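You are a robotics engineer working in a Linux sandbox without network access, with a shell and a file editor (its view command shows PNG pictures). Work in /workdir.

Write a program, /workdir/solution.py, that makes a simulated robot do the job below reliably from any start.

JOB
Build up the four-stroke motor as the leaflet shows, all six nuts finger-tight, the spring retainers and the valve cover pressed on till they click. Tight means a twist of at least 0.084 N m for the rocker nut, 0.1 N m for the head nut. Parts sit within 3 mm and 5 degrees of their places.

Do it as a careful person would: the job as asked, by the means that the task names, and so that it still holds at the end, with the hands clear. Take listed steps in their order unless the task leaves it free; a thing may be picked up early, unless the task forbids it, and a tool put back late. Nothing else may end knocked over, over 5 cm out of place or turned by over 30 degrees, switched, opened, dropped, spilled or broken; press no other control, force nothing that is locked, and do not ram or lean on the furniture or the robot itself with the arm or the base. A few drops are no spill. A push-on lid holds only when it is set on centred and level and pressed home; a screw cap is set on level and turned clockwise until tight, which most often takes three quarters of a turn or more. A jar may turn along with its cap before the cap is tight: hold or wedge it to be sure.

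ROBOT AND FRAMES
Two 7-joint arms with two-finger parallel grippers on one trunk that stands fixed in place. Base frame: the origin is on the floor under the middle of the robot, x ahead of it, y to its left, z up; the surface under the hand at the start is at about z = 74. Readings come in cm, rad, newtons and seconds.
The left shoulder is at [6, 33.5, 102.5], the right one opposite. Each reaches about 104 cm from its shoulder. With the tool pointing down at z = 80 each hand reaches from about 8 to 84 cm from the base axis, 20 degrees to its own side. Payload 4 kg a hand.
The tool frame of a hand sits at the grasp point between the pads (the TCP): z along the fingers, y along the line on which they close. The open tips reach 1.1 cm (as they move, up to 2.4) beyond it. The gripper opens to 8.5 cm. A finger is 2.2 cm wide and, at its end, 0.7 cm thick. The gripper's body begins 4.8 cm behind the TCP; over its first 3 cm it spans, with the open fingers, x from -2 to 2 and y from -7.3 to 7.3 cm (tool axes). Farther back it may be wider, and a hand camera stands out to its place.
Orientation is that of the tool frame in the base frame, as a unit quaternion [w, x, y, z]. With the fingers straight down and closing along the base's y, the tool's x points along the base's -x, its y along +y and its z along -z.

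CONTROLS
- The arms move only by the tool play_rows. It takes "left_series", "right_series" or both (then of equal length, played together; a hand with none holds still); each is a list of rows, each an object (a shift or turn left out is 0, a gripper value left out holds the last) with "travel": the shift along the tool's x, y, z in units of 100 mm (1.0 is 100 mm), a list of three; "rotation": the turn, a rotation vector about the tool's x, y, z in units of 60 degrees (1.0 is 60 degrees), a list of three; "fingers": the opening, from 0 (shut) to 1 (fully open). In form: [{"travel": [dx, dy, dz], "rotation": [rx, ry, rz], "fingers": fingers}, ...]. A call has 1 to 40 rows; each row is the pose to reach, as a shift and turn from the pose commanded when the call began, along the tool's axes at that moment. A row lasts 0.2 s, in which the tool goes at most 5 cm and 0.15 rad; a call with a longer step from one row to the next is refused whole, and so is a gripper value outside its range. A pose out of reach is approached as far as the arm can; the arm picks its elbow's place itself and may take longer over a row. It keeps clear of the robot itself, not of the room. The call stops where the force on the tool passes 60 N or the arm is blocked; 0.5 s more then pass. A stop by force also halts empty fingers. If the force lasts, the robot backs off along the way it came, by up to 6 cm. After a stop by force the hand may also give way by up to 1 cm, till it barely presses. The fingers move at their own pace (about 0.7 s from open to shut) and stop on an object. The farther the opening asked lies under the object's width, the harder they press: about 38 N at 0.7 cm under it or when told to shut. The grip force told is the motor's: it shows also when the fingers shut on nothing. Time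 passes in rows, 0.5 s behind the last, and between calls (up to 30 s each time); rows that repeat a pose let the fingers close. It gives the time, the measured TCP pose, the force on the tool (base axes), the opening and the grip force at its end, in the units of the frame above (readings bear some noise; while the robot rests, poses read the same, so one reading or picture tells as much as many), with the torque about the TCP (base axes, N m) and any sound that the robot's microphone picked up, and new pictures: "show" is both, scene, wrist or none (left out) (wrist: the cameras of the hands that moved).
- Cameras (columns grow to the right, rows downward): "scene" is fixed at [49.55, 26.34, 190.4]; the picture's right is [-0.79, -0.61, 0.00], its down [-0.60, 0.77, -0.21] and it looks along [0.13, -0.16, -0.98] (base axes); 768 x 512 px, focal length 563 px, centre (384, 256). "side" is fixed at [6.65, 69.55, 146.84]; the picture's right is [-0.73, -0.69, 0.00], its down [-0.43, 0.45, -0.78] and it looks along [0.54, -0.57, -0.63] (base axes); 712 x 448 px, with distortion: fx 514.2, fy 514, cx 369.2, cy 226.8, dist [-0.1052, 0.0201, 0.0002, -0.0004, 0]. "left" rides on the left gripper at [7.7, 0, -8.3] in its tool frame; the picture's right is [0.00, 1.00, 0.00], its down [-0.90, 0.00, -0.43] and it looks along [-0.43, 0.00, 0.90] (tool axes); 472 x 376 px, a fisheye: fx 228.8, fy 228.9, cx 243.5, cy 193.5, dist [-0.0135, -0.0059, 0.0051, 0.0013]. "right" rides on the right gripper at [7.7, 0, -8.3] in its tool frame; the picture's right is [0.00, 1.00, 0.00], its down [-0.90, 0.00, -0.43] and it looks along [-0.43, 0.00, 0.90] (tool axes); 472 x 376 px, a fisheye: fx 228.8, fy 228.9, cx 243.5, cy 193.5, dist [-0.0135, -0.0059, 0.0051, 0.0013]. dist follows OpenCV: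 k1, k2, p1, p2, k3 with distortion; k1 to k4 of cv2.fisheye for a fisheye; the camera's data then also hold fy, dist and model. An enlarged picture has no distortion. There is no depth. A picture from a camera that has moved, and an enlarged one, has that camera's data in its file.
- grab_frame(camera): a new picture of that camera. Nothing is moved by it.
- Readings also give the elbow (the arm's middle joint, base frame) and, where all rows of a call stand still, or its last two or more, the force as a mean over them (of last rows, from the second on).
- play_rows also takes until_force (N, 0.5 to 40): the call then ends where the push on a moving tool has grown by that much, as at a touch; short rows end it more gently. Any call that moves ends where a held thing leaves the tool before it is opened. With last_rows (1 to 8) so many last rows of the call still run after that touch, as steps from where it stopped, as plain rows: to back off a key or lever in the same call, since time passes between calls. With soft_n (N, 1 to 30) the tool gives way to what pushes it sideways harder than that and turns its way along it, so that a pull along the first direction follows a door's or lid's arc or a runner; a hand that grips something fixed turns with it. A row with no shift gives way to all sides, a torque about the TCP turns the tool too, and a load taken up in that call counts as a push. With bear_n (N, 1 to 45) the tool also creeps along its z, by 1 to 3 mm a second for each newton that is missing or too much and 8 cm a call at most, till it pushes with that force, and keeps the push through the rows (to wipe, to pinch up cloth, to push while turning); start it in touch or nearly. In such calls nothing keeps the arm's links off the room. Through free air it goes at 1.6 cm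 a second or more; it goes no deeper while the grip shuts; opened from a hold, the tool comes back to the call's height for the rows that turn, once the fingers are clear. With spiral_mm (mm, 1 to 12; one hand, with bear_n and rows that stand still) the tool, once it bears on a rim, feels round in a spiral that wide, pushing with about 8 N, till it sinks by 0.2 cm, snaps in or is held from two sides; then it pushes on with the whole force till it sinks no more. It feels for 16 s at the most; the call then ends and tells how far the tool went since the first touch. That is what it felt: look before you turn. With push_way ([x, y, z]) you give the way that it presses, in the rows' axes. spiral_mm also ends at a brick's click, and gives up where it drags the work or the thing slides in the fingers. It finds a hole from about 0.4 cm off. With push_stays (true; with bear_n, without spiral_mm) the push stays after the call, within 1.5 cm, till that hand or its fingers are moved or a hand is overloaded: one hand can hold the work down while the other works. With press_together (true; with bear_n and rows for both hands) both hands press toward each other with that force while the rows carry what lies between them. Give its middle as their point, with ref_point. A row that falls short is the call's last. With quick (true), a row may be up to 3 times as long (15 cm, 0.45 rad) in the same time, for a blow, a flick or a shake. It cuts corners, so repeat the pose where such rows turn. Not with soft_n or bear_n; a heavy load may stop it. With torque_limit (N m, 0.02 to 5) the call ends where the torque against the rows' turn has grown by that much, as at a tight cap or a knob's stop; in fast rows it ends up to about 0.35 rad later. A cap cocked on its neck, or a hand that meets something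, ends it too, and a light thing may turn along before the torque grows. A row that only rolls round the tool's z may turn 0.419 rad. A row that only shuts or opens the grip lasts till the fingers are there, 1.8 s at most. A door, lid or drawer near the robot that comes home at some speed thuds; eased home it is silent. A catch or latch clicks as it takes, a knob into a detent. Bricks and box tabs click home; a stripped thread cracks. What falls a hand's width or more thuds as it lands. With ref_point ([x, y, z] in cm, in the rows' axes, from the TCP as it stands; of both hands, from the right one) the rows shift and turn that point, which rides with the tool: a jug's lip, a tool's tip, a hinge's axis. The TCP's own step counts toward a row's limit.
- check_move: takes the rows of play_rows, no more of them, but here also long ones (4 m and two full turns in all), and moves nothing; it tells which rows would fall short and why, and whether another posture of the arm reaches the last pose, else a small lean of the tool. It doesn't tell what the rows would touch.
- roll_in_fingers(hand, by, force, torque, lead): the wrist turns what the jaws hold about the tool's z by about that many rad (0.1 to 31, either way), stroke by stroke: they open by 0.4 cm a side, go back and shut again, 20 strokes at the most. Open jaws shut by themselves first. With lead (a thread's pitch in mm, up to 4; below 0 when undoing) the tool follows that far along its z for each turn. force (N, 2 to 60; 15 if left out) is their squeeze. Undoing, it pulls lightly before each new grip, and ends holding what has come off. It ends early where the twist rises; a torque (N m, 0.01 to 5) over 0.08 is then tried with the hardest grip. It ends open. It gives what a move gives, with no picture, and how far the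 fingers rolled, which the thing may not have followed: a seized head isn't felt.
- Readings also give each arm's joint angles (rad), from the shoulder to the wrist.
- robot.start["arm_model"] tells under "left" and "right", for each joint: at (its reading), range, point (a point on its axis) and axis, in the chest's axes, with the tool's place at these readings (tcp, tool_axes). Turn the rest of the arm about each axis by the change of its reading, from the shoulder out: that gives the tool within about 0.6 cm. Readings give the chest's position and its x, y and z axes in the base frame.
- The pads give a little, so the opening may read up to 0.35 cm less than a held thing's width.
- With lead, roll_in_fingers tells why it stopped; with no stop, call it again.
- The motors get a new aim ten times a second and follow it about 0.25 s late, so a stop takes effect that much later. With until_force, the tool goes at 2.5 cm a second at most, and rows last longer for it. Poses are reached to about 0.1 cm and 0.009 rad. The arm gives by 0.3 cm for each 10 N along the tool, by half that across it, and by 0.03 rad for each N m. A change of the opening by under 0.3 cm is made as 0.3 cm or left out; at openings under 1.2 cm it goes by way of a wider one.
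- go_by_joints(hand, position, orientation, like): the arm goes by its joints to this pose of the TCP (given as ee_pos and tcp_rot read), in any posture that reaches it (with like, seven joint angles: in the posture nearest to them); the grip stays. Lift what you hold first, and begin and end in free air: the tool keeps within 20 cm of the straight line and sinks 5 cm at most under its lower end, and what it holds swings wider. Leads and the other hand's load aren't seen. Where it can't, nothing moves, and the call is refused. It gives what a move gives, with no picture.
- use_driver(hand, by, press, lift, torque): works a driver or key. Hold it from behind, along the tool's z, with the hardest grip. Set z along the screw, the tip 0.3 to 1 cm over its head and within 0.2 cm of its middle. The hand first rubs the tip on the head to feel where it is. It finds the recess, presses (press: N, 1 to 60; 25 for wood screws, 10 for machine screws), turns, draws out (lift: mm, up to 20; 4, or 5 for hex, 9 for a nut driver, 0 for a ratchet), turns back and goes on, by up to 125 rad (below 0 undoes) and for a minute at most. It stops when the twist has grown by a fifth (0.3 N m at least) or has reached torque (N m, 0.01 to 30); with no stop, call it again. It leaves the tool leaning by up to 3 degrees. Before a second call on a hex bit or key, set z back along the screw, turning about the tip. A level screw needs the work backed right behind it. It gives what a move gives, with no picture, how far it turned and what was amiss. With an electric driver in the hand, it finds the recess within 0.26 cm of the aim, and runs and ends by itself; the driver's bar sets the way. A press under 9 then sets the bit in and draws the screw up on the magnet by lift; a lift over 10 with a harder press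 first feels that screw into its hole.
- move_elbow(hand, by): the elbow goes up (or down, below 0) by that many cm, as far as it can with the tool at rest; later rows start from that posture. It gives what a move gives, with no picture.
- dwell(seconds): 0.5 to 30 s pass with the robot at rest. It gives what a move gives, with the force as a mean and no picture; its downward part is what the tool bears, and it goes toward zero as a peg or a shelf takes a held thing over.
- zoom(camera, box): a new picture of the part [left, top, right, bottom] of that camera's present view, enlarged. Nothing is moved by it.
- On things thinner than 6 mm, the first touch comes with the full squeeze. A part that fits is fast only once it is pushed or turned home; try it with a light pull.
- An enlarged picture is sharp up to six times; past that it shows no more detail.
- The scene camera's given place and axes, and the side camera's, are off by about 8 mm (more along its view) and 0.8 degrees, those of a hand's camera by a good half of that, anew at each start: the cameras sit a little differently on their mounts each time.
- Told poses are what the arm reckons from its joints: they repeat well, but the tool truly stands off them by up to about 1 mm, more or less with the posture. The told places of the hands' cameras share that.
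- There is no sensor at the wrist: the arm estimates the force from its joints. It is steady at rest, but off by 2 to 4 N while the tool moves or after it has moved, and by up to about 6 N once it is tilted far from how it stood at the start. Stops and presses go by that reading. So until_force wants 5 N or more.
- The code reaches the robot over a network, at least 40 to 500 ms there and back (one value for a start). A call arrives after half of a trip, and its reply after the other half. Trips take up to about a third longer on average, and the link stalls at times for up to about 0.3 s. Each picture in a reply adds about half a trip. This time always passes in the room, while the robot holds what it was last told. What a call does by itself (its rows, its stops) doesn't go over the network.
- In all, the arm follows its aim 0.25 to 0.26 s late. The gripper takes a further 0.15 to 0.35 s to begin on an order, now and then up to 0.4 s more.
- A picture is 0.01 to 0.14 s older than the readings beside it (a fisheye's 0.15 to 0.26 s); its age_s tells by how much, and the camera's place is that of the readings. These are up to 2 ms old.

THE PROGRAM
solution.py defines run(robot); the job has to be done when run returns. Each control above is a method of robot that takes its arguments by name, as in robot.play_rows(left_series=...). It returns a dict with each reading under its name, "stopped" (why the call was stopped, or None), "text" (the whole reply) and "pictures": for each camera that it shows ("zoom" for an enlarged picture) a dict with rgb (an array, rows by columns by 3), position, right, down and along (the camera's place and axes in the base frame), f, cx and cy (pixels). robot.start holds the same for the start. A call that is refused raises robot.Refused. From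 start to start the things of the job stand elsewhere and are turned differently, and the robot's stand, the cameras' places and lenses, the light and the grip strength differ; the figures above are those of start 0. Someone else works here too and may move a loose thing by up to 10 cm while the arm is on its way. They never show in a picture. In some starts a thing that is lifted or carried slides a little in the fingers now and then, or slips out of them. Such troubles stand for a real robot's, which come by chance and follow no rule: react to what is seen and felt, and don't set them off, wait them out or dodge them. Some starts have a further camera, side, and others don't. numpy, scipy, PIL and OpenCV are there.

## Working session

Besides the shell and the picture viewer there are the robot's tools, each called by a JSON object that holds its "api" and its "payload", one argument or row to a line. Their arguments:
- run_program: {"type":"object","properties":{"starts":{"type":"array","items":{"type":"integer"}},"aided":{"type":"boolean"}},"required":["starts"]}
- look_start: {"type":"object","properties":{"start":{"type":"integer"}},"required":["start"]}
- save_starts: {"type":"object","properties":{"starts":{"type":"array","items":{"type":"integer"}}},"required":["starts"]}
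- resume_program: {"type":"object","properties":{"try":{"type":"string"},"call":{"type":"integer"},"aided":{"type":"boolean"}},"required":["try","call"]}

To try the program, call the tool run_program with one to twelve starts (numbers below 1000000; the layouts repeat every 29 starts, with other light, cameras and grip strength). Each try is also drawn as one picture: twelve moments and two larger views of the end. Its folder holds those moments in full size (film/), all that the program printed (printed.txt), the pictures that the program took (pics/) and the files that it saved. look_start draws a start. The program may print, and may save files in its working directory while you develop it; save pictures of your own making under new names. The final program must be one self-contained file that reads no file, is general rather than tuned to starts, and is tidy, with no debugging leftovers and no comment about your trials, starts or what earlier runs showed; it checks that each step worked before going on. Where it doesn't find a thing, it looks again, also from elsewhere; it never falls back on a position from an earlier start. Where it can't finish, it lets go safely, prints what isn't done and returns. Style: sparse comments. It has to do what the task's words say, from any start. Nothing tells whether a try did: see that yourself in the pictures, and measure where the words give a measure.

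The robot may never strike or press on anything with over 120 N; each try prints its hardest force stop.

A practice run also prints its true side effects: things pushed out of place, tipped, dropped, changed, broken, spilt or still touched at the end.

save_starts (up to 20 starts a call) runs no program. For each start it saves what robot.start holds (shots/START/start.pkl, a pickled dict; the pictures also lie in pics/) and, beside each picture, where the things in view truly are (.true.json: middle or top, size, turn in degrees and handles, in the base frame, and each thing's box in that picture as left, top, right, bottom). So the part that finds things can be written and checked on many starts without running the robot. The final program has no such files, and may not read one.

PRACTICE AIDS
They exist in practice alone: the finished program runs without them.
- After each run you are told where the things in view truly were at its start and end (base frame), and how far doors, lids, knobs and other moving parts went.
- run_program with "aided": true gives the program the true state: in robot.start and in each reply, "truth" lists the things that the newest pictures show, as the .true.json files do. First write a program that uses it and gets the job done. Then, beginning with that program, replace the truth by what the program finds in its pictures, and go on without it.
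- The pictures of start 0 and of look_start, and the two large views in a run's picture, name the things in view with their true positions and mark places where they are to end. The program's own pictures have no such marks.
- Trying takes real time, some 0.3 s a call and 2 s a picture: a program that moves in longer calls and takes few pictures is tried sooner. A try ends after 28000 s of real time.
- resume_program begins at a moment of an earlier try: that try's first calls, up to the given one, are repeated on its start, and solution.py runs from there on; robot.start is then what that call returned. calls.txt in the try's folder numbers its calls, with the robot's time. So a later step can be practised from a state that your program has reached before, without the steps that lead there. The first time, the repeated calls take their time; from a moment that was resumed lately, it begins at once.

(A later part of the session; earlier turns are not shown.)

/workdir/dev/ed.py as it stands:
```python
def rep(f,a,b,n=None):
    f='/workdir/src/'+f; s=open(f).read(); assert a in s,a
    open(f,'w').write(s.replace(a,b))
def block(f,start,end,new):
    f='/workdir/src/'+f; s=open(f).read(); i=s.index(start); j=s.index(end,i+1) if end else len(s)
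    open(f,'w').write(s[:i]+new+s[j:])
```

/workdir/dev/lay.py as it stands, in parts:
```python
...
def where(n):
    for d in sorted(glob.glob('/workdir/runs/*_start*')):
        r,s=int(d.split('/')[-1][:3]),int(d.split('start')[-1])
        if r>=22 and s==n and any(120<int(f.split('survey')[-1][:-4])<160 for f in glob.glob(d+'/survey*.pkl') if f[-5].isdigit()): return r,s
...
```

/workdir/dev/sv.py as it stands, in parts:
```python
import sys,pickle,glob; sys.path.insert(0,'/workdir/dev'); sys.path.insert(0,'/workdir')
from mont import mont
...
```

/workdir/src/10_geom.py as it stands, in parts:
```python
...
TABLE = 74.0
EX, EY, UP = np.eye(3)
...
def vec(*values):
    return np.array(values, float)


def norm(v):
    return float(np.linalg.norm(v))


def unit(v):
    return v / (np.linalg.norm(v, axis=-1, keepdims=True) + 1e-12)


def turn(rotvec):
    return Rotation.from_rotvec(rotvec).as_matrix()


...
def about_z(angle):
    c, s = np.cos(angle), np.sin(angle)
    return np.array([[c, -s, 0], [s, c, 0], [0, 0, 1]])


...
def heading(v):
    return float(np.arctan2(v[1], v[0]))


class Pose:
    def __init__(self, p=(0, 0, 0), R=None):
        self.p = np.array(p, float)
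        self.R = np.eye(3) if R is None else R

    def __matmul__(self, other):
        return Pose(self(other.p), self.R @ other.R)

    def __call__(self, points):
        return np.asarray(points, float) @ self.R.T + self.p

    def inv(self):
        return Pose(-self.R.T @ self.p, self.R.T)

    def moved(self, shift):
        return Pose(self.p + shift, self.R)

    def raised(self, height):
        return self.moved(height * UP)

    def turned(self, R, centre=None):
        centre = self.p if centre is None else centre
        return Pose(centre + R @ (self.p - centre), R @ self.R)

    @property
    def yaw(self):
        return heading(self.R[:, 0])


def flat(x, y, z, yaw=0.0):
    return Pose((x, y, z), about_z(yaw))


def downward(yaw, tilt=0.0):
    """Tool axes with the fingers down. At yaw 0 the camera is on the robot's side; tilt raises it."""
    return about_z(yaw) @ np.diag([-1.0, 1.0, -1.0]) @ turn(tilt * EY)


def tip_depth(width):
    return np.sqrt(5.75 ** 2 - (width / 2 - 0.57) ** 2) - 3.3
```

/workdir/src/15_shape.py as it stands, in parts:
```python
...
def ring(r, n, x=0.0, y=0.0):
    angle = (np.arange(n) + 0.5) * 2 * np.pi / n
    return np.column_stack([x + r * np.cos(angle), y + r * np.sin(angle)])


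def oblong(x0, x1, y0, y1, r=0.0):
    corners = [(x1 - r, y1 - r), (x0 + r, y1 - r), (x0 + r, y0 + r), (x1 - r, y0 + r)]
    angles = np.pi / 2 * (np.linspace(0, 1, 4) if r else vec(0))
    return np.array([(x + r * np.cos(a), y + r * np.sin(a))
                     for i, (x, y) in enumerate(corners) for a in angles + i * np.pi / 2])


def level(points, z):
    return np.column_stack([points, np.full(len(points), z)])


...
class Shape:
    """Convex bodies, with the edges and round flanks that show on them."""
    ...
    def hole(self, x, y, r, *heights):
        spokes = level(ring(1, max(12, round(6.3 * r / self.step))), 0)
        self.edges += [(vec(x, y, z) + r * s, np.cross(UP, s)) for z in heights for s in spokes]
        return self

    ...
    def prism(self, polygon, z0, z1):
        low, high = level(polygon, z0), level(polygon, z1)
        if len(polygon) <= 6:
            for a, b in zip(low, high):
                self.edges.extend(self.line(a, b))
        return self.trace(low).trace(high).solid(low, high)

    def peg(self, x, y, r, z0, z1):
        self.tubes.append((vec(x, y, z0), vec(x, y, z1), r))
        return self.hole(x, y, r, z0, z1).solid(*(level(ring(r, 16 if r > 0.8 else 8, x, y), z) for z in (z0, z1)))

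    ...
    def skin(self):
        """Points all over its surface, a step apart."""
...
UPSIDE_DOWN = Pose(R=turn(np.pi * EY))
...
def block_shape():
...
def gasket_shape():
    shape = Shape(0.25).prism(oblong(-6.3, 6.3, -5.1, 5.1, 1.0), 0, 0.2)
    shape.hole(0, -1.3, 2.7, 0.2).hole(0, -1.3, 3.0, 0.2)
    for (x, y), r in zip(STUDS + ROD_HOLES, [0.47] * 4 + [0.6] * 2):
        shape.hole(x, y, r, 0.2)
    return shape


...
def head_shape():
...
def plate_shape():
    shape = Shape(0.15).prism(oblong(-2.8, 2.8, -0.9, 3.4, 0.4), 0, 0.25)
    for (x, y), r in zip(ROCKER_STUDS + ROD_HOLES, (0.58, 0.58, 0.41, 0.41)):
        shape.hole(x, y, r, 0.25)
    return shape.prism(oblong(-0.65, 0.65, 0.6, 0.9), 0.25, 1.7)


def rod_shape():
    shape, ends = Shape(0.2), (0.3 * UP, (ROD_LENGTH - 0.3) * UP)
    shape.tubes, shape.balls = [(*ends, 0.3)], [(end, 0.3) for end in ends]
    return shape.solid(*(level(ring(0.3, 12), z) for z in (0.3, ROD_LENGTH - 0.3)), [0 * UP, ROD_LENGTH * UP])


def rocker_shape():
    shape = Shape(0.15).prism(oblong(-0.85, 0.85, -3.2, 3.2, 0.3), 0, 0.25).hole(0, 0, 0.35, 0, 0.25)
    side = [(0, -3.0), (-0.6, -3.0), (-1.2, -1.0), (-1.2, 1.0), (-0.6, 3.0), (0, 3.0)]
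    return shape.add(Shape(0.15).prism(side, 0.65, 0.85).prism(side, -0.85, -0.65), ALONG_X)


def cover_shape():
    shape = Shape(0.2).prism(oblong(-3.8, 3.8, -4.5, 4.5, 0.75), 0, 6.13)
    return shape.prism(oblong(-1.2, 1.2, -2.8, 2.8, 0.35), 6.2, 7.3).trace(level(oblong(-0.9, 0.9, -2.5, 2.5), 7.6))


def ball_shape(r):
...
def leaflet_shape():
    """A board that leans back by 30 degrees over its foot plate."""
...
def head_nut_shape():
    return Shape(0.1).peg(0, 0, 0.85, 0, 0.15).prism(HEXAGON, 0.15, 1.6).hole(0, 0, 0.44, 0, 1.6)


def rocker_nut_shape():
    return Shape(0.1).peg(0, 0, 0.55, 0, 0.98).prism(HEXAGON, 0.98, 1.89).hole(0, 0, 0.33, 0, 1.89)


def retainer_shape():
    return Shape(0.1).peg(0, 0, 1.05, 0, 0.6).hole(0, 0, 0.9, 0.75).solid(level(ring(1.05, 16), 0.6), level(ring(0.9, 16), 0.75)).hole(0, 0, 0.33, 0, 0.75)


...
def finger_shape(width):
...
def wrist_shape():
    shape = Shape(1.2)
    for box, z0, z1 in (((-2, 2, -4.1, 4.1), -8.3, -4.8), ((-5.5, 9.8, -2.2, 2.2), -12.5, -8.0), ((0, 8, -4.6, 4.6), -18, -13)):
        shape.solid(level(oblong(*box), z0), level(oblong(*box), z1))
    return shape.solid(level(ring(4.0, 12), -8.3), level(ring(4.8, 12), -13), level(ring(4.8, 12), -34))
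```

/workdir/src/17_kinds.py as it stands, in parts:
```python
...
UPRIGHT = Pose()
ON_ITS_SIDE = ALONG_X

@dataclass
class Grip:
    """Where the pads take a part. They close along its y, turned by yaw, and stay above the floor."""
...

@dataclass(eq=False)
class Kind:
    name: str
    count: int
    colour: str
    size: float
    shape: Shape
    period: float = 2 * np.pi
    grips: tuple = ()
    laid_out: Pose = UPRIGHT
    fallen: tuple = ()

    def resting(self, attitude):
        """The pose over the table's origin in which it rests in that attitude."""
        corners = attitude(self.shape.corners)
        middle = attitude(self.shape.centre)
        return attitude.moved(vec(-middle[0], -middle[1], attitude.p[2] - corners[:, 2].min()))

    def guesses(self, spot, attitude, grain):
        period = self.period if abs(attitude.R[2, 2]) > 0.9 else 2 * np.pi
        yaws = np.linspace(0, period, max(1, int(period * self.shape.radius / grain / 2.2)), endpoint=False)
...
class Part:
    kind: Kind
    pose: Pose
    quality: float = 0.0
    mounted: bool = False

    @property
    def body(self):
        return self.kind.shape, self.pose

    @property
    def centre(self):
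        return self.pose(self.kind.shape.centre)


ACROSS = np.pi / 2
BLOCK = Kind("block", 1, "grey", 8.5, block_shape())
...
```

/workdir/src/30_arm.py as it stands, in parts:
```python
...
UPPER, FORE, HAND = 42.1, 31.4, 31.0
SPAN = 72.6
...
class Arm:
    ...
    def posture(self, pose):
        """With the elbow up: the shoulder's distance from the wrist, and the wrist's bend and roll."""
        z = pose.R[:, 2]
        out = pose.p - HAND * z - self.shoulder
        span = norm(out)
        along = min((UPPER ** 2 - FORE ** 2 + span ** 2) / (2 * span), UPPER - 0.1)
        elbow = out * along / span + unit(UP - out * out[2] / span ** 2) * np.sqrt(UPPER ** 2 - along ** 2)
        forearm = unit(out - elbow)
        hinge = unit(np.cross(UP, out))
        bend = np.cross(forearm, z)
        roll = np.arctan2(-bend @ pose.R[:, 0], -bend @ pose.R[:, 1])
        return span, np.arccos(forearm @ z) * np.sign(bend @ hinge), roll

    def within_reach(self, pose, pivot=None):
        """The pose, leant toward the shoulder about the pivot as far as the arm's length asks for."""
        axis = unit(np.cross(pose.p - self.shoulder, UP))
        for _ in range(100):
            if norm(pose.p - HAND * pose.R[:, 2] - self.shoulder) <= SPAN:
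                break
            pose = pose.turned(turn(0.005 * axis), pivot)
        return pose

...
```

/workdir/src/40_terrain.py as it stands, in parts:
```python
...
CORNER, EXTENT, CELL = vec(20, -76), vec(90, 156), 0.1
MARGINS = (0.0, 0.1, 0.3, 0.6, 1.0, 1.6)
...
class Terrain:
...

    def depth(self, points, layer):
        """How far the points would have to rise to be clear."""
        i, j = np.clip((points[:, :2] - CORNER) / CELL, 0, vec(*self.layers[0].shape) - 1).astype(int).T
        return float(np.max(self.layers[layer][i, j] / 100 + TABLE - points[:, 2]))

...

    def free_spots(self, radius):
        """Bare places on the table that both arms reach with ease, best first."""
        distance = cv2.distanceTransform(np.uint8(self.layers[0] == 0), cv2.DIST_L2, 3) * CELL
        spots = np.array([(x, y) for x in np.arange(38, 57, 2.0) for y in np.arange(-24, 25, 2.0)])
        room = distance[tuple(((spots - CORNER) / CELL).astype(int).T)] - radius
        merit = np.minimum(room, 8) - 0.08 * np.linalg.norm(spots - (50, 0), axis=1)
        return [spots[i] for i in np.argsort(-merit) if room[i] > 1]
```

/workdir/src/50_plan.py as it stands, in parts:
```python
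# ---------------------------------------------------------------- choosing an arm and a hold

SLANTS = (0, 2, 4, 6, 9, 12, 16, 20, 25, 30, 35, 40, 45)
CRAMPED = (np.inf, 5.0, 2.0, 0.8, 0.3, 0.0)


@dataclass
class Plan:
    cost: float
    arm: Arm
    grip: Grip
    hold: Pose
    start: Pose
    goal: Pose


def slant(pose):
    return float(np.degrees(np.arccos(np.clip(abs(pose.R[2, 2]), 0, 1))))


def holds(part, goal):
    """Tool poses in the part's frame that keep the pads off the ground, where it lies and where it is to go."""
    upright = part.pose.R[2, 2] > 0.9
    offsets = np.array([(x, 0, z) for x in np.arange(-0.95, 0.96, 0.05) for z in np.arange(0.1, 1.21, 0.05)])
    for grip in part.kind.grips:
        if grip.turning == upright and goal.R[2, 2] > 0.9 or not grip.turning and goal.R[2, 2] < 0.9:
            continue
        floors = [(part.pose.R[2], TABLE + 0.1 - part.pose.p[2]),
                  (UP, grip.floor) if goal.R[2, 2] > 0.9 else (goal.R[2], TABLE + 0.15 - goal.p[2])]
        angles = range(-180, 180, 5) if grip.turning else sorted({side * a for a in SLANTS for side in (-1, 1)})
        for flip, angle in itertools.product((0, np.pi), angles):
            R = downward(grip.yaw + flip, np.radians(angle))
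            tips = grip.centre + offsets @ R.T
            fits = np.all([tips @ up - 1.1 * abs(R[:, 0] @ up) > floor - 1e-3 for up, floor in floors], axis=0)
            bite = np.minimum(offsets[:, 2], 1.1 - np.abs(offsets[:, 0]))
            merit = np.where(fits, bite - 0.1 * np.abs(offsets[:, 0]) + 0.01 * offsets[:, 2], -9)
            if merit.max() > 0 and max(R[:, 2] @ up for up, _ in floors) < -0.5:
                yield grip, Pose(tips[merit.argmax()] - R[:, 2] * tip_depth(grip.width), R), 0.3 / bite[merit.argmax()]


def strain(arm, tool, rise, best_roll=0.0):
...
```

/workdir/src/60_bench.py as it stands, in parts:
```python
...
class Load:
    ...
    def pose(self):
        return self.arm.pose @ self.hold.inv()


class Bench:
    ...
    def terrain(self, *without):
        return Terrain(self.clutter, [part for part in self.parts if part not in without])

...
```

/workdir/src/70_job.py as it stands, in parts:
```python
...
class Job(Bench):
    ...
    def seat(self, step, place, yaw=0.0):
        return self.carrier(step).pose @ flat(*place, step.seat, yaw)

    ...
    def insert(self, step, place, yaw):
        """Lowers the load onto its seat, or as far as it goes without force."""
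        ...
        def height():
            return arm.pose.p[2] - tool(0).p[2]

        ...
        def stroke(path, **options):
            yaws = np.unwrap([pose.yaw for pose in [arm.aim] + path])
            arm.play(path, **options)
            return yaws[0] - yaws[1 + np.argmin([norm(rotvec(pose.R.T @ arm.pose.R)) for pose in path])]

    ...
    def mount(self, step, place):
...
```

```bash
cd /workdir; for s in 19 18; do grep -E "DRAG|NONE|bear_n|Trace|Error" runs/031_start$s/log.txt | sed -E 's/ +/ /g' | cut -c1-200; done
```

```text
[143 205s] . l 15 {'bear_n': 6} [ 60.74 -11.28 76.45] e [ 0.05 -0.05 -0.77] F [ 1.1 -0.8 4.4] M-0.38 w 0.0 28.9 q7 -0.5 
[146 208s] DRAG retainer d [ 0.04 1. -0. ] dip 0.07 tool moved [ 0.28 5.94 -0.77] part [0.28 5.94 0. ] False
[153 224s] . l 15 {'bear_n': 6} [ 38.01 -12.45 77.99] e [0.02 0.08 0.02] F [1.6 1.1 3.9] M-0.25 w 0.0 28.5 q7 -0.1 
[156 227s] DRAG head nut d [-0.74 -0.68 0. ] dip 0.17 tool moved [-4.44 -4.1 0.02] part [-4.49 -3.73 0. ] True
[165 253s] . r 15 {'bear_n': 6} [63.03 -8.75 77.33] e [-0.03 0.06 -0.71] F [-0.1 -1.5 2. ] M0.04 w 0.0 29.0 q7 0.0 
[168 256s] DRAG head nut d [-0.3 0.95 0. ] dip 0.16 tool moved [-1.93 5.68 -0.71] part [-1.93 5.68 0. ] False
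[177 282s] . l 15 {'bear_n': 6} [55.95 -6.98 78.78] e [ 0.1 -0.18 0.02] F [ 2. -0.4 7. ] M-0.20 w 0.0 28.8 q7 -0.3 
[180 286s] DRAG spring d [-0.85 -0.53 -0. ] dip 0.19 tool moved [-5.09 -3.28 0.02] part [-3.6 -2.41 -0. ] True
[187 302s] . l 15 {'bear_n': 6} [68.86 -7.96 78.59] e [-0.1 -0.14 -0.32] F [ 2. -0.5 4.8] M-0.26 w 0.0 26.0 q7 0.4 
[190 305s] DRAG spring d [-0.96 -0.29 -0. ] dip 0.07 tool moved [-5.83 -1.85 -0.32] part [-5.87 -1.25 -0. ] True
[197 322s] . l 15 {'bear_n': 6} [53.13 -1.89 77.45] e [0.18 0.09 0.29] F [2.8 2.8 6.5] M-0.09 w 0.0 29.0 q7 -0.8 
[200 324s] DRAG rocker d [-0.45 -0.89 -0. ] dip 0.30 tool moved [-2.54 -5.24 -0.01] part [-2.46 -5.06 -0. ] True
[209 351s] . r 15 {'bear_n': 6} [49.42 14.18 76.44] e [ 0.3 -0.14 -1.23] F [ 0.8 -2. 6.5] M0.03 w 0.0 28.6 q7 -0.5 
[212 354s] DRAG rocker nut d [-0.84 0.54 -0. ] dip 0.17 tool moved [-4.76 3.06 -1.23] part [-4.76 3.06 0. ] False
[219 371s] . r 15 {'bear_n': 6} [ 60.94 -22.75 77.6 ] e [-0.04 0.13 -0.15] F [-0.8 -1. 3. ] M0.01 w 0.0 29.3 q7 -0.9 
[222 375s] DRAG rocker nut d [ 0.29 0.96 -0. ] dip 0.14 tool moved [ 1.67 5.85 -0.15] part [1.42 3.52 0. ] True
[229 391s] . r 15 {'bear_n': 6} [44.89 12.1 77.59] e [-0.02 0.05 -0.52] F [ 0.7 -1.7 1. ] M0.01 w 0.0 28.9 q7 -0.4 
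[232 394s] DRAG guide plate d [-0.53 0.85 0. ] dip 0.13 tool moved [-3.16 5.14 -0.52] part [-1.88 3.14 -0. ] True
[135 121s] NONE retainer
[135 121s] NONE head nut
[145 169s] . l 15 {'bear_n': 6} [ 59.33 -13.72 78.07] e [ 0.29 0.09 -0.08] F [2.2 0.9 6.6] M0.01 w 0.0 25.7 q7 -0.1 
[149 172s] DRAG head nut d [-0.84 -0.54 -0. ] dip 0.05 tool moved [-4.79 -3.1 -0.08] part [-4.11 -2.53 -0. ] True
[159 197s] . r 15 {'bear_n': 6} [ 60.49 -22.94 76.5 ] e [ 0.07 0.4 -2.27] F [-2.7 4.2 4.6] M0.11 w 0.0 28.9 q7 -0.7 
[162 199s] DRAG spring d [ 0.22 -0.98 0. ] dip 0.18 tool moved [ 1.39 -5.56 -2.27] part [ 1.39 -5.56 0. ] False
[168 211s] . r 15 {'bear_n': 6} [ 60.4 -28.42 76.55] e [ 0.13 0.37 -1.83] F [-1. 2.5 7.1] M-0.02 w 0.0 28.7 q7 -0.8 
[171 214s] DRAG spring d [-0.04 -1. 0. ] dip 0.50 tool moved [-0.13 -5.61 -1.93] part [-0.13 -5.61 0. ] False
[180 236s] . l 15 {'bear_n': 6} [ 44.68 -11.91 77.45] e [-0.13 -0.23 0.29] F [-1.8 -1.4 6.3] M0.00 w 0.0 25.5 q7 -0.7 
[183 239s] DRAG rocker d [0.84 0.55 0. ] dip 0.29 tool moved [ 4.9 3.05 -0.02] part [ 4.62 3.01 -0. ] True
[191 254s] . l 15 {'bear_n': 6} [ 55.21 -17.82 77.69] e [ 0.03 -0.11 -0.05] F [-0.9 0.2 4.7] M0.04 w 0.0 29.2 q7 -0.2 
[195 258s] DRAG rocker nut d [0.95 0.3 0. ] dip 0.10 tool moved [ 5.75 1.77 -0.05] part [ 5.41 1.58 -0. ] True
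[204 281s] . r 15 {'bear_n': 6} [ 66.09 -40.16 76.59] e [ 0.25 0.22 -1.28] F [2.2 3. 5.3] M-0.15 w 0.0 28.7 q7 -0.8 
[207 284s] DRAG rocker nut d [-0.53 -0.85 0. ] dip 0.02 tool moved [-3.01 -4.78 -1.28] part [-3.01 -4.78 0. ] False
[216 305s] . l 15 {'bear_n': 6} [65.06 55.04 78.09] e [ 0.06 -0.01 0.05] F [ 0.5 -1.5 6.5] M0.11 w 0.0 29.1 q7 -0.2 
[219 307s] DRAG guide plate d [-0.03 1. 0. ] dip 0.20 tool moved [-0.19 6.07 0.05] part [-0.36 5.47 -0. ] True
```

```bash
cd /workdir; cp -r src v/src_ctx6a
cat > /tmp/e.py <<'E'
import sys; sys.path.insert(0,'/workdir/dev')
from ed import *
# ---- geometry
rep('10_geom.py','''def turn(rotvec):''','''def dot(a, b):
    return np.sum(a * b, axis=-1)


def turn(rotvec):''')
rep('10_geom.py','''class Pose:
    def __init__''','''class Pose:
    """A place and a turn, or a stack of them."""

    def __init__''')
rep('10_geom.py','''        return np.asarray(points, float) @ self.R.T + self.p
''','''        points = np.asarray(points, float)
        return points @ self.R.swapaxes(-1, -2) + (self.p[..., None, :] if points.ndim > 1 else self.p)

    def pick(self, index):
        return Pose(self.p[index], self.R[index])
''')
rep('10_geom.py','return self.moved(height * UP)','return self.moved(np.multiply.outer(height, UP))')
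rep('10_geom.py','''def flat(x, y''','''def stack(poses):
    return Pose([pose.p for pose in poses], np.array([pose.R for pose in poses]))


def flat(x, y''')
block('30_arm.py','''        z = pose.R[:, 2]
        out = pose.p - HAND''','''    def within_reach''','''        x, y, z = np.moveaxis(pose.R, -1, 0)
        out = pose.p - HAND * z - self.shoulder
        span = np.linalg.norm(out, axis=-1, keepdims=True)
        along = np.minimum((UPPER ** 2 - FORE ** 2 + span ** 2) / (2 * span), UPPER - 0.1)
        elbow = out * along / span + unit(UP - out * out[..., 2:] / span ** 2) * np.sqrt(UPPER ** 2 - along ** 2)
        forearm = unit(out - elbow)
        hinge = np.cross(forearm, z)
        bend = np.arccos(dot(forearm, z)) * np.sign(dot(hinge, np.cross(UP, out)))
        return span[..., 0], bend, np.arctan2(-dot(hinge, x), -dot(hinge, y))

''')
# ---- kinds
block('17_kinds.py','@dataclass\nclass Grip:','@dataclass(eq=False)\nclass Kind','''@dataclass(eq=False)
class Grip:
    """Where the pads take a part. They close along the y of its axes and stay above the floor.

    Slant is the most that the hand may lean at the seat. Skew and sway are how far the pads may
    be turned or tipped against the part when it is only moved aside. Angles in degrees.
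    """
    centre: tuple
    axes: np.ndarray
    width: float
    floor: float
    slant: float = -1
    pinch: float = 0.8
    gap: float = 1.0
    skew: float = 0
    sway: float = 0
    turning: bool = False


''')
rep('17_kinds.py','''    mounted: bool = False
''','''    mounted: bool = False
    shifts: int = 0
''')
block('17_kinds.py','ACROSS = np.pi / 2',None,'''ALONG, ACROSS, ENDWAYS = np.eye(3), about_z(np.pi / 2), turn(np.pi / 2 * EX)
BLOCK = Kind("block", 1, "grey", 8.5, block_shape())
HOLDER = Kind("rod holder", 1, "pale", 3.0, Shape(0.2).prism(oblong(-3.9, 3.9, -1.8, 1.8), 0, 3.6), np.pi)
GASKET_STAND = Kind("gasket stand", 1, "pale", 5.0, Shape(0.2).prism(oblong(-4.5, 4.5, -4.5, 4.5), -1.6, -0.4))
PEG_STAND = Kind("peg stand", 1, "pale", 2.2, Shape(0.2).prism(oblong(-2.2, 2.2, -2.2, 2.2), 0, 1.2).peg(0, 0, 0.6, 1.2, 3.0), np.pi / 2)
BALL = Kind("ball", 1, "foreign", 9.5, ball_shape(9.6), 0)
LEAFLET = Kind("leaflet", 2, "foreign", 21.0, leaflet_shape())
GASKET = Kind("gasket", 1, "green", 6.0, gasket_shape(), laid_out=UPRIGHT.raised(1.6), fallen=(UPRIGHT,), grips=(
    Grip((0, 3.14, 0.1), ALONG, 3.9, -0.3, 9, pinch=0.4, gap=0.9),
    *(Grip((x, -1.3, 0.1), ACROSS, 3.82, -0.3, 9, pinch=0.4, gap=0.9) for x in (-4.38, 4.38))))
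HEAD = Kind("head", 1, "grey", 6.5, head_shape(), grips=(
    Grip((0, 0.3, 3.8), ALONG, 2.8, 3.2, 4, gap=1.4),
    Grip((0, 0.3, 4.0), ACROSS, 5.4, 3.6, 12)))
HEAD_NUT = Kind("head nut", 4, "grey", 0.85, head_nut_shape(), np.pi / 3, fallen=(ON_ITS_SIDE, UPSIDE_DOWN), grips=(
    Grip((0, 0, 1.2), ACROSS, 1.3, 0.7, 6, pinch=0.3, gap=1.1, skew=30, sway=24),
    Grip((0, 0, 1.0), ALONG, 1.5, 0.15, pinch=0.5, skew=30, sway=12, turning=True)))
PLATE = Kind("guide plate", 1, "brass", 2.7, plate_shape(), grips=(
    Grip((0, 0.75, 1.15), ALONG, 0.3, 0.5, 20, gap=1.3, skew=30, sway=12),))
ROD = Kind("push rod", 2, "grey", 1.4, rod_shape(), 0, fallen=(ON_ITS_SIDE,), grips=(
    Grip((0, 0, 10.55), ALONG, 0.6, 9.6, 45, gap=1.6),
    Grip((0, 0, 10.0), ALONG, 0.6, 8.8, 55, gap=1.4, turning=True)))
SPRING = Kind("spring", 2, "blue", 1.1, Shape(0.1).peg(0, 0, 1.0, 0, 2.4).hole(0, 0, 0.72, 0, 2.4), 0, fallen=(ON_ITS_SIDE,), grips=(
    Grip((0, 0, 1.85), ALONG, 2.0, 1.3, 16, pinch=0.3, sway=24),
    Grip((0, 0, 1.5), ALONG, 2.0, 0.15, pinch=0.3, skew=20, sway=12, turning=True)))
RETAINER = Kind("retainer", 2, "brass", 1.05, retainer_shape(), 0, fallen=(UPSIDE_DOWN,), grips=(
    Grip((0, 0, 0.4), ALONG, 2.1, 0.2, 9, sway=6),
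    Grip((0, 0, 0.4), ALONG, 2.1, 0.1, turning=True)))
ROCKER = Kind("rocker", 2, "grey", 1.9, rocker_shape(), np.pi, fallen=(ON_ITS_SIDE, UPSIDE_DOWN), grips=(
    Grip((0, 0, 0.75), ACROSS, 1.7, 0.2, 20, skew=20, sway=18),
    Grip((0, 0, 0.45), ALONG, 6.4, 0.1, turning=True)))
ROCKER_NUT = Kind("rocker nut", 2, "brass", 0.9, rocker_nut_shape(), np.pi / 3, laid_out=ON_ITS_SIDE, fallen=(UPRIGHT, UPSIDE_DOWN), grips=(
    Grip((0, 0, 1.55), ACROSS, 1.3, 1.12, 6, pinch=0.3, gap=1.1, skew=30, sway=18),
    Grip((0, 0, 1.43), ALONG, 1.5, 0.15, pinch=0.5, skew=30, sway=12, turning=True),
    Grip((0, 0, 0.95), ENDWAYS, 1.89, 0.15, pinch=0.5, skew=30, sway=18, turning=True)))
COVER = Kind("cover", 1, "red", 4.8, cover_shape(), np.pi, grips=(
    Grip((0, 0, 6.9), ACROSS, 2.4, 6.35, 25, gap=1.4),))
LARGE, SMALL = (BLOCK, HEAD, GASKET, COVER, PLATE, HOLDER, PEG_STAND), (ROCKER, SPRING, RETAINER, ROCKER_NUT, HEAD_NUT)


''')
# ---- terrain
block('40_terrain.py','    def depth(self','    def free_spots','''    def height(self, points, layer=0):
        cells = np.clip((points[..., :2] - CORNER) / CELL, 0, vec(*self.layers[0].shape) - 1).astype(int)
        return self.layers[layer][cells[..., 0], cells[..., 1]] / 100 + TABLE

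    def depth(self, points, layer):
        """How far the points would have to rise to be clear."""
        return np.max(self.height(points, layer) - points[..., 2], axis=-1)

    def room(self, tools, width):
        """The number of margins that the hand keeps in each of these poses; 0 where it touches."""
        fingers, wrist = finger_shape(round(width, 1)).skin, wrist_shape().skin
        room, left = np.zeros(len(tools.p), int), np.arange(len(tools.p))
        for layer in range(len(MARGINS) - 1):
            for stride in (23, 5, 1):
                for points, margin, gap in ((wrist, min(layer + 2, len(MARGINS) - 1), 0.3), (fingers, layer, 0.04)):
                    batches = np.array_split(left, len(left) * len(points) // stride // 100000 + 1)
                    left = np.concatenate([batch[self.depth(tools.pick(batch)(points[::stride]), margin) < -gap] for batch in batches])
            room[left] += 1
        return room

''')
open('/workdir/src/50_plan.py','w').write('''# ---------------------------------------------------------------- choosing an arm and a hold

SLANTS = (0, 2, 4, 6, 9, 12, 16, 20, 25, 30, 35, 40, 45, 50)
CRAMPED = vec(np.inf, 6.0, 2.5, 1.0, 0.3, 0.0)


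@dataclass
class Plan:
    """Grasp is the tool's pose in the frame of the part as it lies, hold is that pose once it is held."""
    cost: float
    risk: float
    arm: Arm
    grip: Grip
    opening: float
    grasp: Pose
    hold: Pose
    start: Pose
    goal: Pose


def slant(pose):
    return np.degrees(np.arccos(np.clip(np.abs(pose.R[..., 2, 2]), 0, 1)))


def is_upright(pose):
    return pose.R[2, 2] > 0.9


def alike(pose, period):
    """The poses in which the part would look the same."""
    if abs(pose.R[2, 2]) < 0.9:
        return [pose]
    return [pose @ flat(0, 0, 0, yaw) for yaw in np.arange(0, 2 * np.pi - 0.01, period or np.pi / 18)]


def holds(grip, start, goal):
    """Tool poses in the part's frame that keep the pads off the ground at the start and at the goal, and their costs."""
    offsets = np.array([(x, 0, z) for x in np.arange(-0.95, 0.96, 0.05) for z in np.arange(0.1, 1.21, 0.05)])
    bite = np.minimum(offsets[:, 2], 1.1 - np.abs(offsets[:, 0]))
    floors = [(start.R[2], TABLE + 0.1 - start.p[2]),
              (UP, grip.floor) if is_upright(goal) else (goal.R[2], TABLE + 0.1 - goal.p[2])]
    angles = range(-180, 180, 5) if grip.turning else sorted({side * angle for angle in SLANTS for side in (-1, 1)})
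    for flip, angle in itertools.product((0, np.pi), angles):
        R = grip.axes @ downward(flip, np.radians(angle))
        if any(R[:, 2] @ up > -0.5 or abs(R[:, 1] @ up) > 0.1 for up, _ in floors):
            continue
        tips = grip.centre + offsets @ R.T
        fits = np.all([tips @ up - 1.1 * abs(R[:, 0] @ up) > floor - 1e-3 for up, floor in floors], axis=0)
        merit = fits * (bite - 0.1 * np.abs(offsets[:, 0]) + 0.01 * offsets[:, 2])
        for i in {np.argmax(merit * (side * offsets[:, 0] > aside)) for side, aside in ((1, -1), (1, 0.57), (-1, 0.57))}:
            if merit[i] > 0.1:
                yield Pose(tips[i] - R[:, 2] * tip_depth(grip.width), R), 0.3 / bite[i] + 1.5 * (merit[i] < merit.max() - 1e-6)


def strain(arm, tools, rise, best_roll=0.0):
    """The cost of tool poses for the arm, which must also be able to rise from them."""
    span = arm.posture(tools.raised(rise))[0]
    near, bend, roll = arm.posture(tools)
    cost = (slant(tools) / 18) ** 2 + 0.12 * np.maximum(0, span - 66) + 0.1 * (roll - best_roll) ** 2 + 2 * np.maximum(0, abs(bend - 1.2) - 0.5)
    return np.where((span < SPAN) & (near > 34) & (0.35 < bend) & (bend < 1.95) & (abs(roll) < 2.7), cost, np.inf)


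def tolerated(pose, grip):
    """The poses into which the closing pads may force a part that lies in this pose, and the risk of each."""
    across, centre = unit(np.cross(UP, pose.R @ grip.axes[:, 1])), pose(grip.centre)
    for skew, sway in itertools.product(range(-grip.skew, grip.skew + 1, 10), range(-grip.sway, grip.sway + 1, 6)):
        forced = pose.turned(about_z(np.radians(skew)) @ turn(np.radians(sway) * across), centre)
        yield forced, bool(skew) + (skew / 25) ** 2 + bool(sway) + 3 * (sway / max(grip.sway, 1)) ** 2


def cheapest(terrain, arm, tools, costs, width, target, limit):
    """The index of the best of the tool poses, and its cost for want of room and of a view of the target."""
    best, order = (limit, None, 0.0), np.argsort(costs)
    for batch in (order[:3], order[3:20], order[20:]):
        batch = batch[costs[batch] < best[0]]
        if len(batch):
            eyes = tools.pick(batch)(arm.mount.p)
            sight = eyes[:, None] + np.linspace(0, 0.8, 12)[:, None] * (target[batch] - eyes)[:, None]
            risks = CRAMPED[terrain.room(tools.pick(batch), width)] + 2.5 * (terrain.depth(sight, 2) > 0)
            i = np.argmin(costs[batch] + risks)
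            best = min(best, (costs[batch[i]] + risks[i], batch[i], risks[i]), key=lambda item: item[0])
    return best


def choose(arms, terrain, kind, starts, goals, step=None, rough=False):
    """The best way to take a part in one of the starts and bring it to one of the goals, or None.

    With a step, the goals are seats on the motor. Rough allows grasps that turn or tip the part.
    """
    options, ends = [], stack(goals)
    for grip in kind.grips:
        if grip.turning == (is_upright(starts[0]) and is_upright(goals[0])) and not (rough and kind is ROCKER and grip.turning):
            continue
        ways = [(start, *way) for start in starts for way in (tolerated(start, grip) if rough else [(start, 0.0)])]
        begins, risks = stack([forced for _, forced, _ in ways]), vec(*(risk for _, _, risk in ways))
        opening = grip.width + grip.gap + 0.4 * bool(rough and grip.skew)
        for (hold, cost), arm in itertools.product(holds(grip, starts[0], goals[0]), arms):
            if (step or kind in (GASKET, HEAD)) and slant(goals[0] @ hold) > grip.slant + 0.5:
                continue
            tools = begins @ hold
            tools = tools.raised(np.maximum(0, TABLE + 0.08 - tools(finger_shape(round(opening, 1)).corners)[..., 2].min(axis=1)))
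            cost += 4 * (kind is ROD and abs(unit(hold(arm.mount.p) - 5.5 * UP)[2]) > 0.96)
            taking = cost + risks + strain(arm, tools, 4.0 if kind is ROD else 2.0)
            giving = strain(arm, ends @ hold, *((step.rise, -2.0 * bool(step.pitch)) if step else (2.0,)))
            options.append((taking.min() + giving.min(), arm, grip, opening, hold, ways, begins, tools, taking, giving))
    plan, limit = None, np.inf
    for bound, arm, grip, opening, hold, ways, begins, tools, taking, giving in sorted(options, key=lambda option: option[0]):
        if bound >= limit:
            break
        first, i, risk = cheapest(terrain, arm, tools, taking, opening, begins(kind.shape.centre), limit - giving.min())
        if i is not None:
            second, j, _ = cheapest(terrain, arm, ends @ hold, giving, grip.width + 0.6, ends(kind.shape.centre), limit - first)
            if j is not None:
                start, limit = ways[i][0], first + second
                plan = Plan(limit, risk + ways[i][2], arm, grip, opening, start.inv() @ tools.pick(i), hold, start, goals[j])
    return plan


def choose_rake(arms, terrain, part):
    """A stroke of the shut fingers that sweeps a part into the open: the arm, its first pose and its way. Or None."""
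    tall = cv2.distanceTransform(np.uint8(terrain.layers[0] < 500), cv2.DIST_L2, 3) * CELL
    points, fingers = part.pose(part.kind.shape.skin[::5]) - part.centre, finger_shape(0.0).skin
    fingers = fingers[fingers[:, 2] > -1.5]

    def ease(spot):
        far = min(norm((spot - arm.shoulder)[:2]) for arm in arms)
        return min(tall[tuple(((spot[:2] - CORNER) / CELL).astype(int))], 9) - 0.4 * max(0, far - 68)

    strokes = [(ease(part.centre + length * way) - 0.15 * length, length, way)
               for way in level(ring(1, 72), 0) @ about_z(np.pi / 72) for length in (3, 5, 7, 9, 11, 13)
               if terrain.height(part.centre + 0.8 * points + np.arange(0, length + 1)[:, None, None] * way).max() < TABLE + 0.1]
    for gain, length, way in sorted(strokes, key=lambda stroke: -stroke[0]):
        if gain < ease(part.centre) + 0.3:
            break
        tools = []
        for flip, tilt, sway in itertools.product((-1, 1), range(-12, 13, 4), range(-15, 36, 5)):
            R = turn(np.radians(sway) * np.cross(UP, way)) @ downward(heading(way) + flip * np.pi / 2, np.radians(tilt))
            tips = fingers @ R.T
            lift = TABLE + 0.12 - tips[:, 2].min() - part.centre[2]
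            lead = (tips[tips[:, 2] + lift < points[:, 2].max()] @ way).max() + 0.35 - (points @ way).min()
            middle = np.cross(UP, way) * (R[:, 2] * tip_depth(0) @ np.cross(UP, way))
            tools += [Pose(part.centre + lift * UP - lead * way - middle + aside * np.cross(UP, way), R) for aside in (0, -0.45, 0.45)]
        tools = stack(tools)
        costs = np.array([strain(arm, tools, 2.0) + strain(arm, tools.moved(length * way), 2.0) for arm in arms]) + np.tile((0, 1, 1), len(tools.p) // 3)
        left, room = np.flatnonzero(np.isfinite(costs.min(axis=0))), 9
        for along in np.linspace(0, length + 0.35, int(length / 1.5) + 2):
            room = np.minimum(room, terrain.room(tools.pick(left).moved(along * way), 0))
            left, room = left[room > 0], room[room > 0]
        if len(left):
            i = left[np.argmin(costs.min(axis=0)[left] + CRAMPED[room])]
            return arms[costs[:, i].argmin()], tools.pick(i), (length + 0.35) * way
    return None


''')
E
python /tmp/e.py; cat dev/sv.py | head -20
```

```text
import sys,pickle,glob; sys.path.insert(0,'/workdir/dev'); sys.path.insert(0,'/workdir')
from mont import mont
import numpy as np
G={}
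for f in sorted(glob.glob('/workdir/src/*.py')): exec(compile(open(f).read(),f,'exec'),G)
globals().update({k:v for k,v in G.items() if not k.startswith('__')})
np.set_printoptions(precision=2,suppress=True,linewidth=200)
def view(c):
    M=np.array([c['right'],c['down'],c['along']],float).T; u,_,vt=np.linalg.svd(M)
    return View(c['rgb'],Pose(c['position'],u@vt),c['f'],np.array([c['cx'],c['cy']])-.5,Pose(c['p'],c['R']),c['w'])
def stations(n):
    S=pickle.load(open(glob.glob(f'/workdir/runs/007_start{n}/shots.pkl')[0],'rb')); out=[]; S=[c for c in S if c['tag']!='fingers']
    for i in range(0,len(S),4):
        c=np.array([float(a) for a in S[i]['tag'].split()[1:]]+[74.]); out.append(merge([view(s) for s in S[i:i+4]],c,22))
    return out
if __name__=='__main__':
    V=stations(int(sys.argv[1])); print([(v.rgb.shape,v.pose.p,round(v.f)) for v in V])
    mont([V[i].rgb for i in (3,2,6,7,0,1,5,4)],'v/a.png',4,size=480)
```

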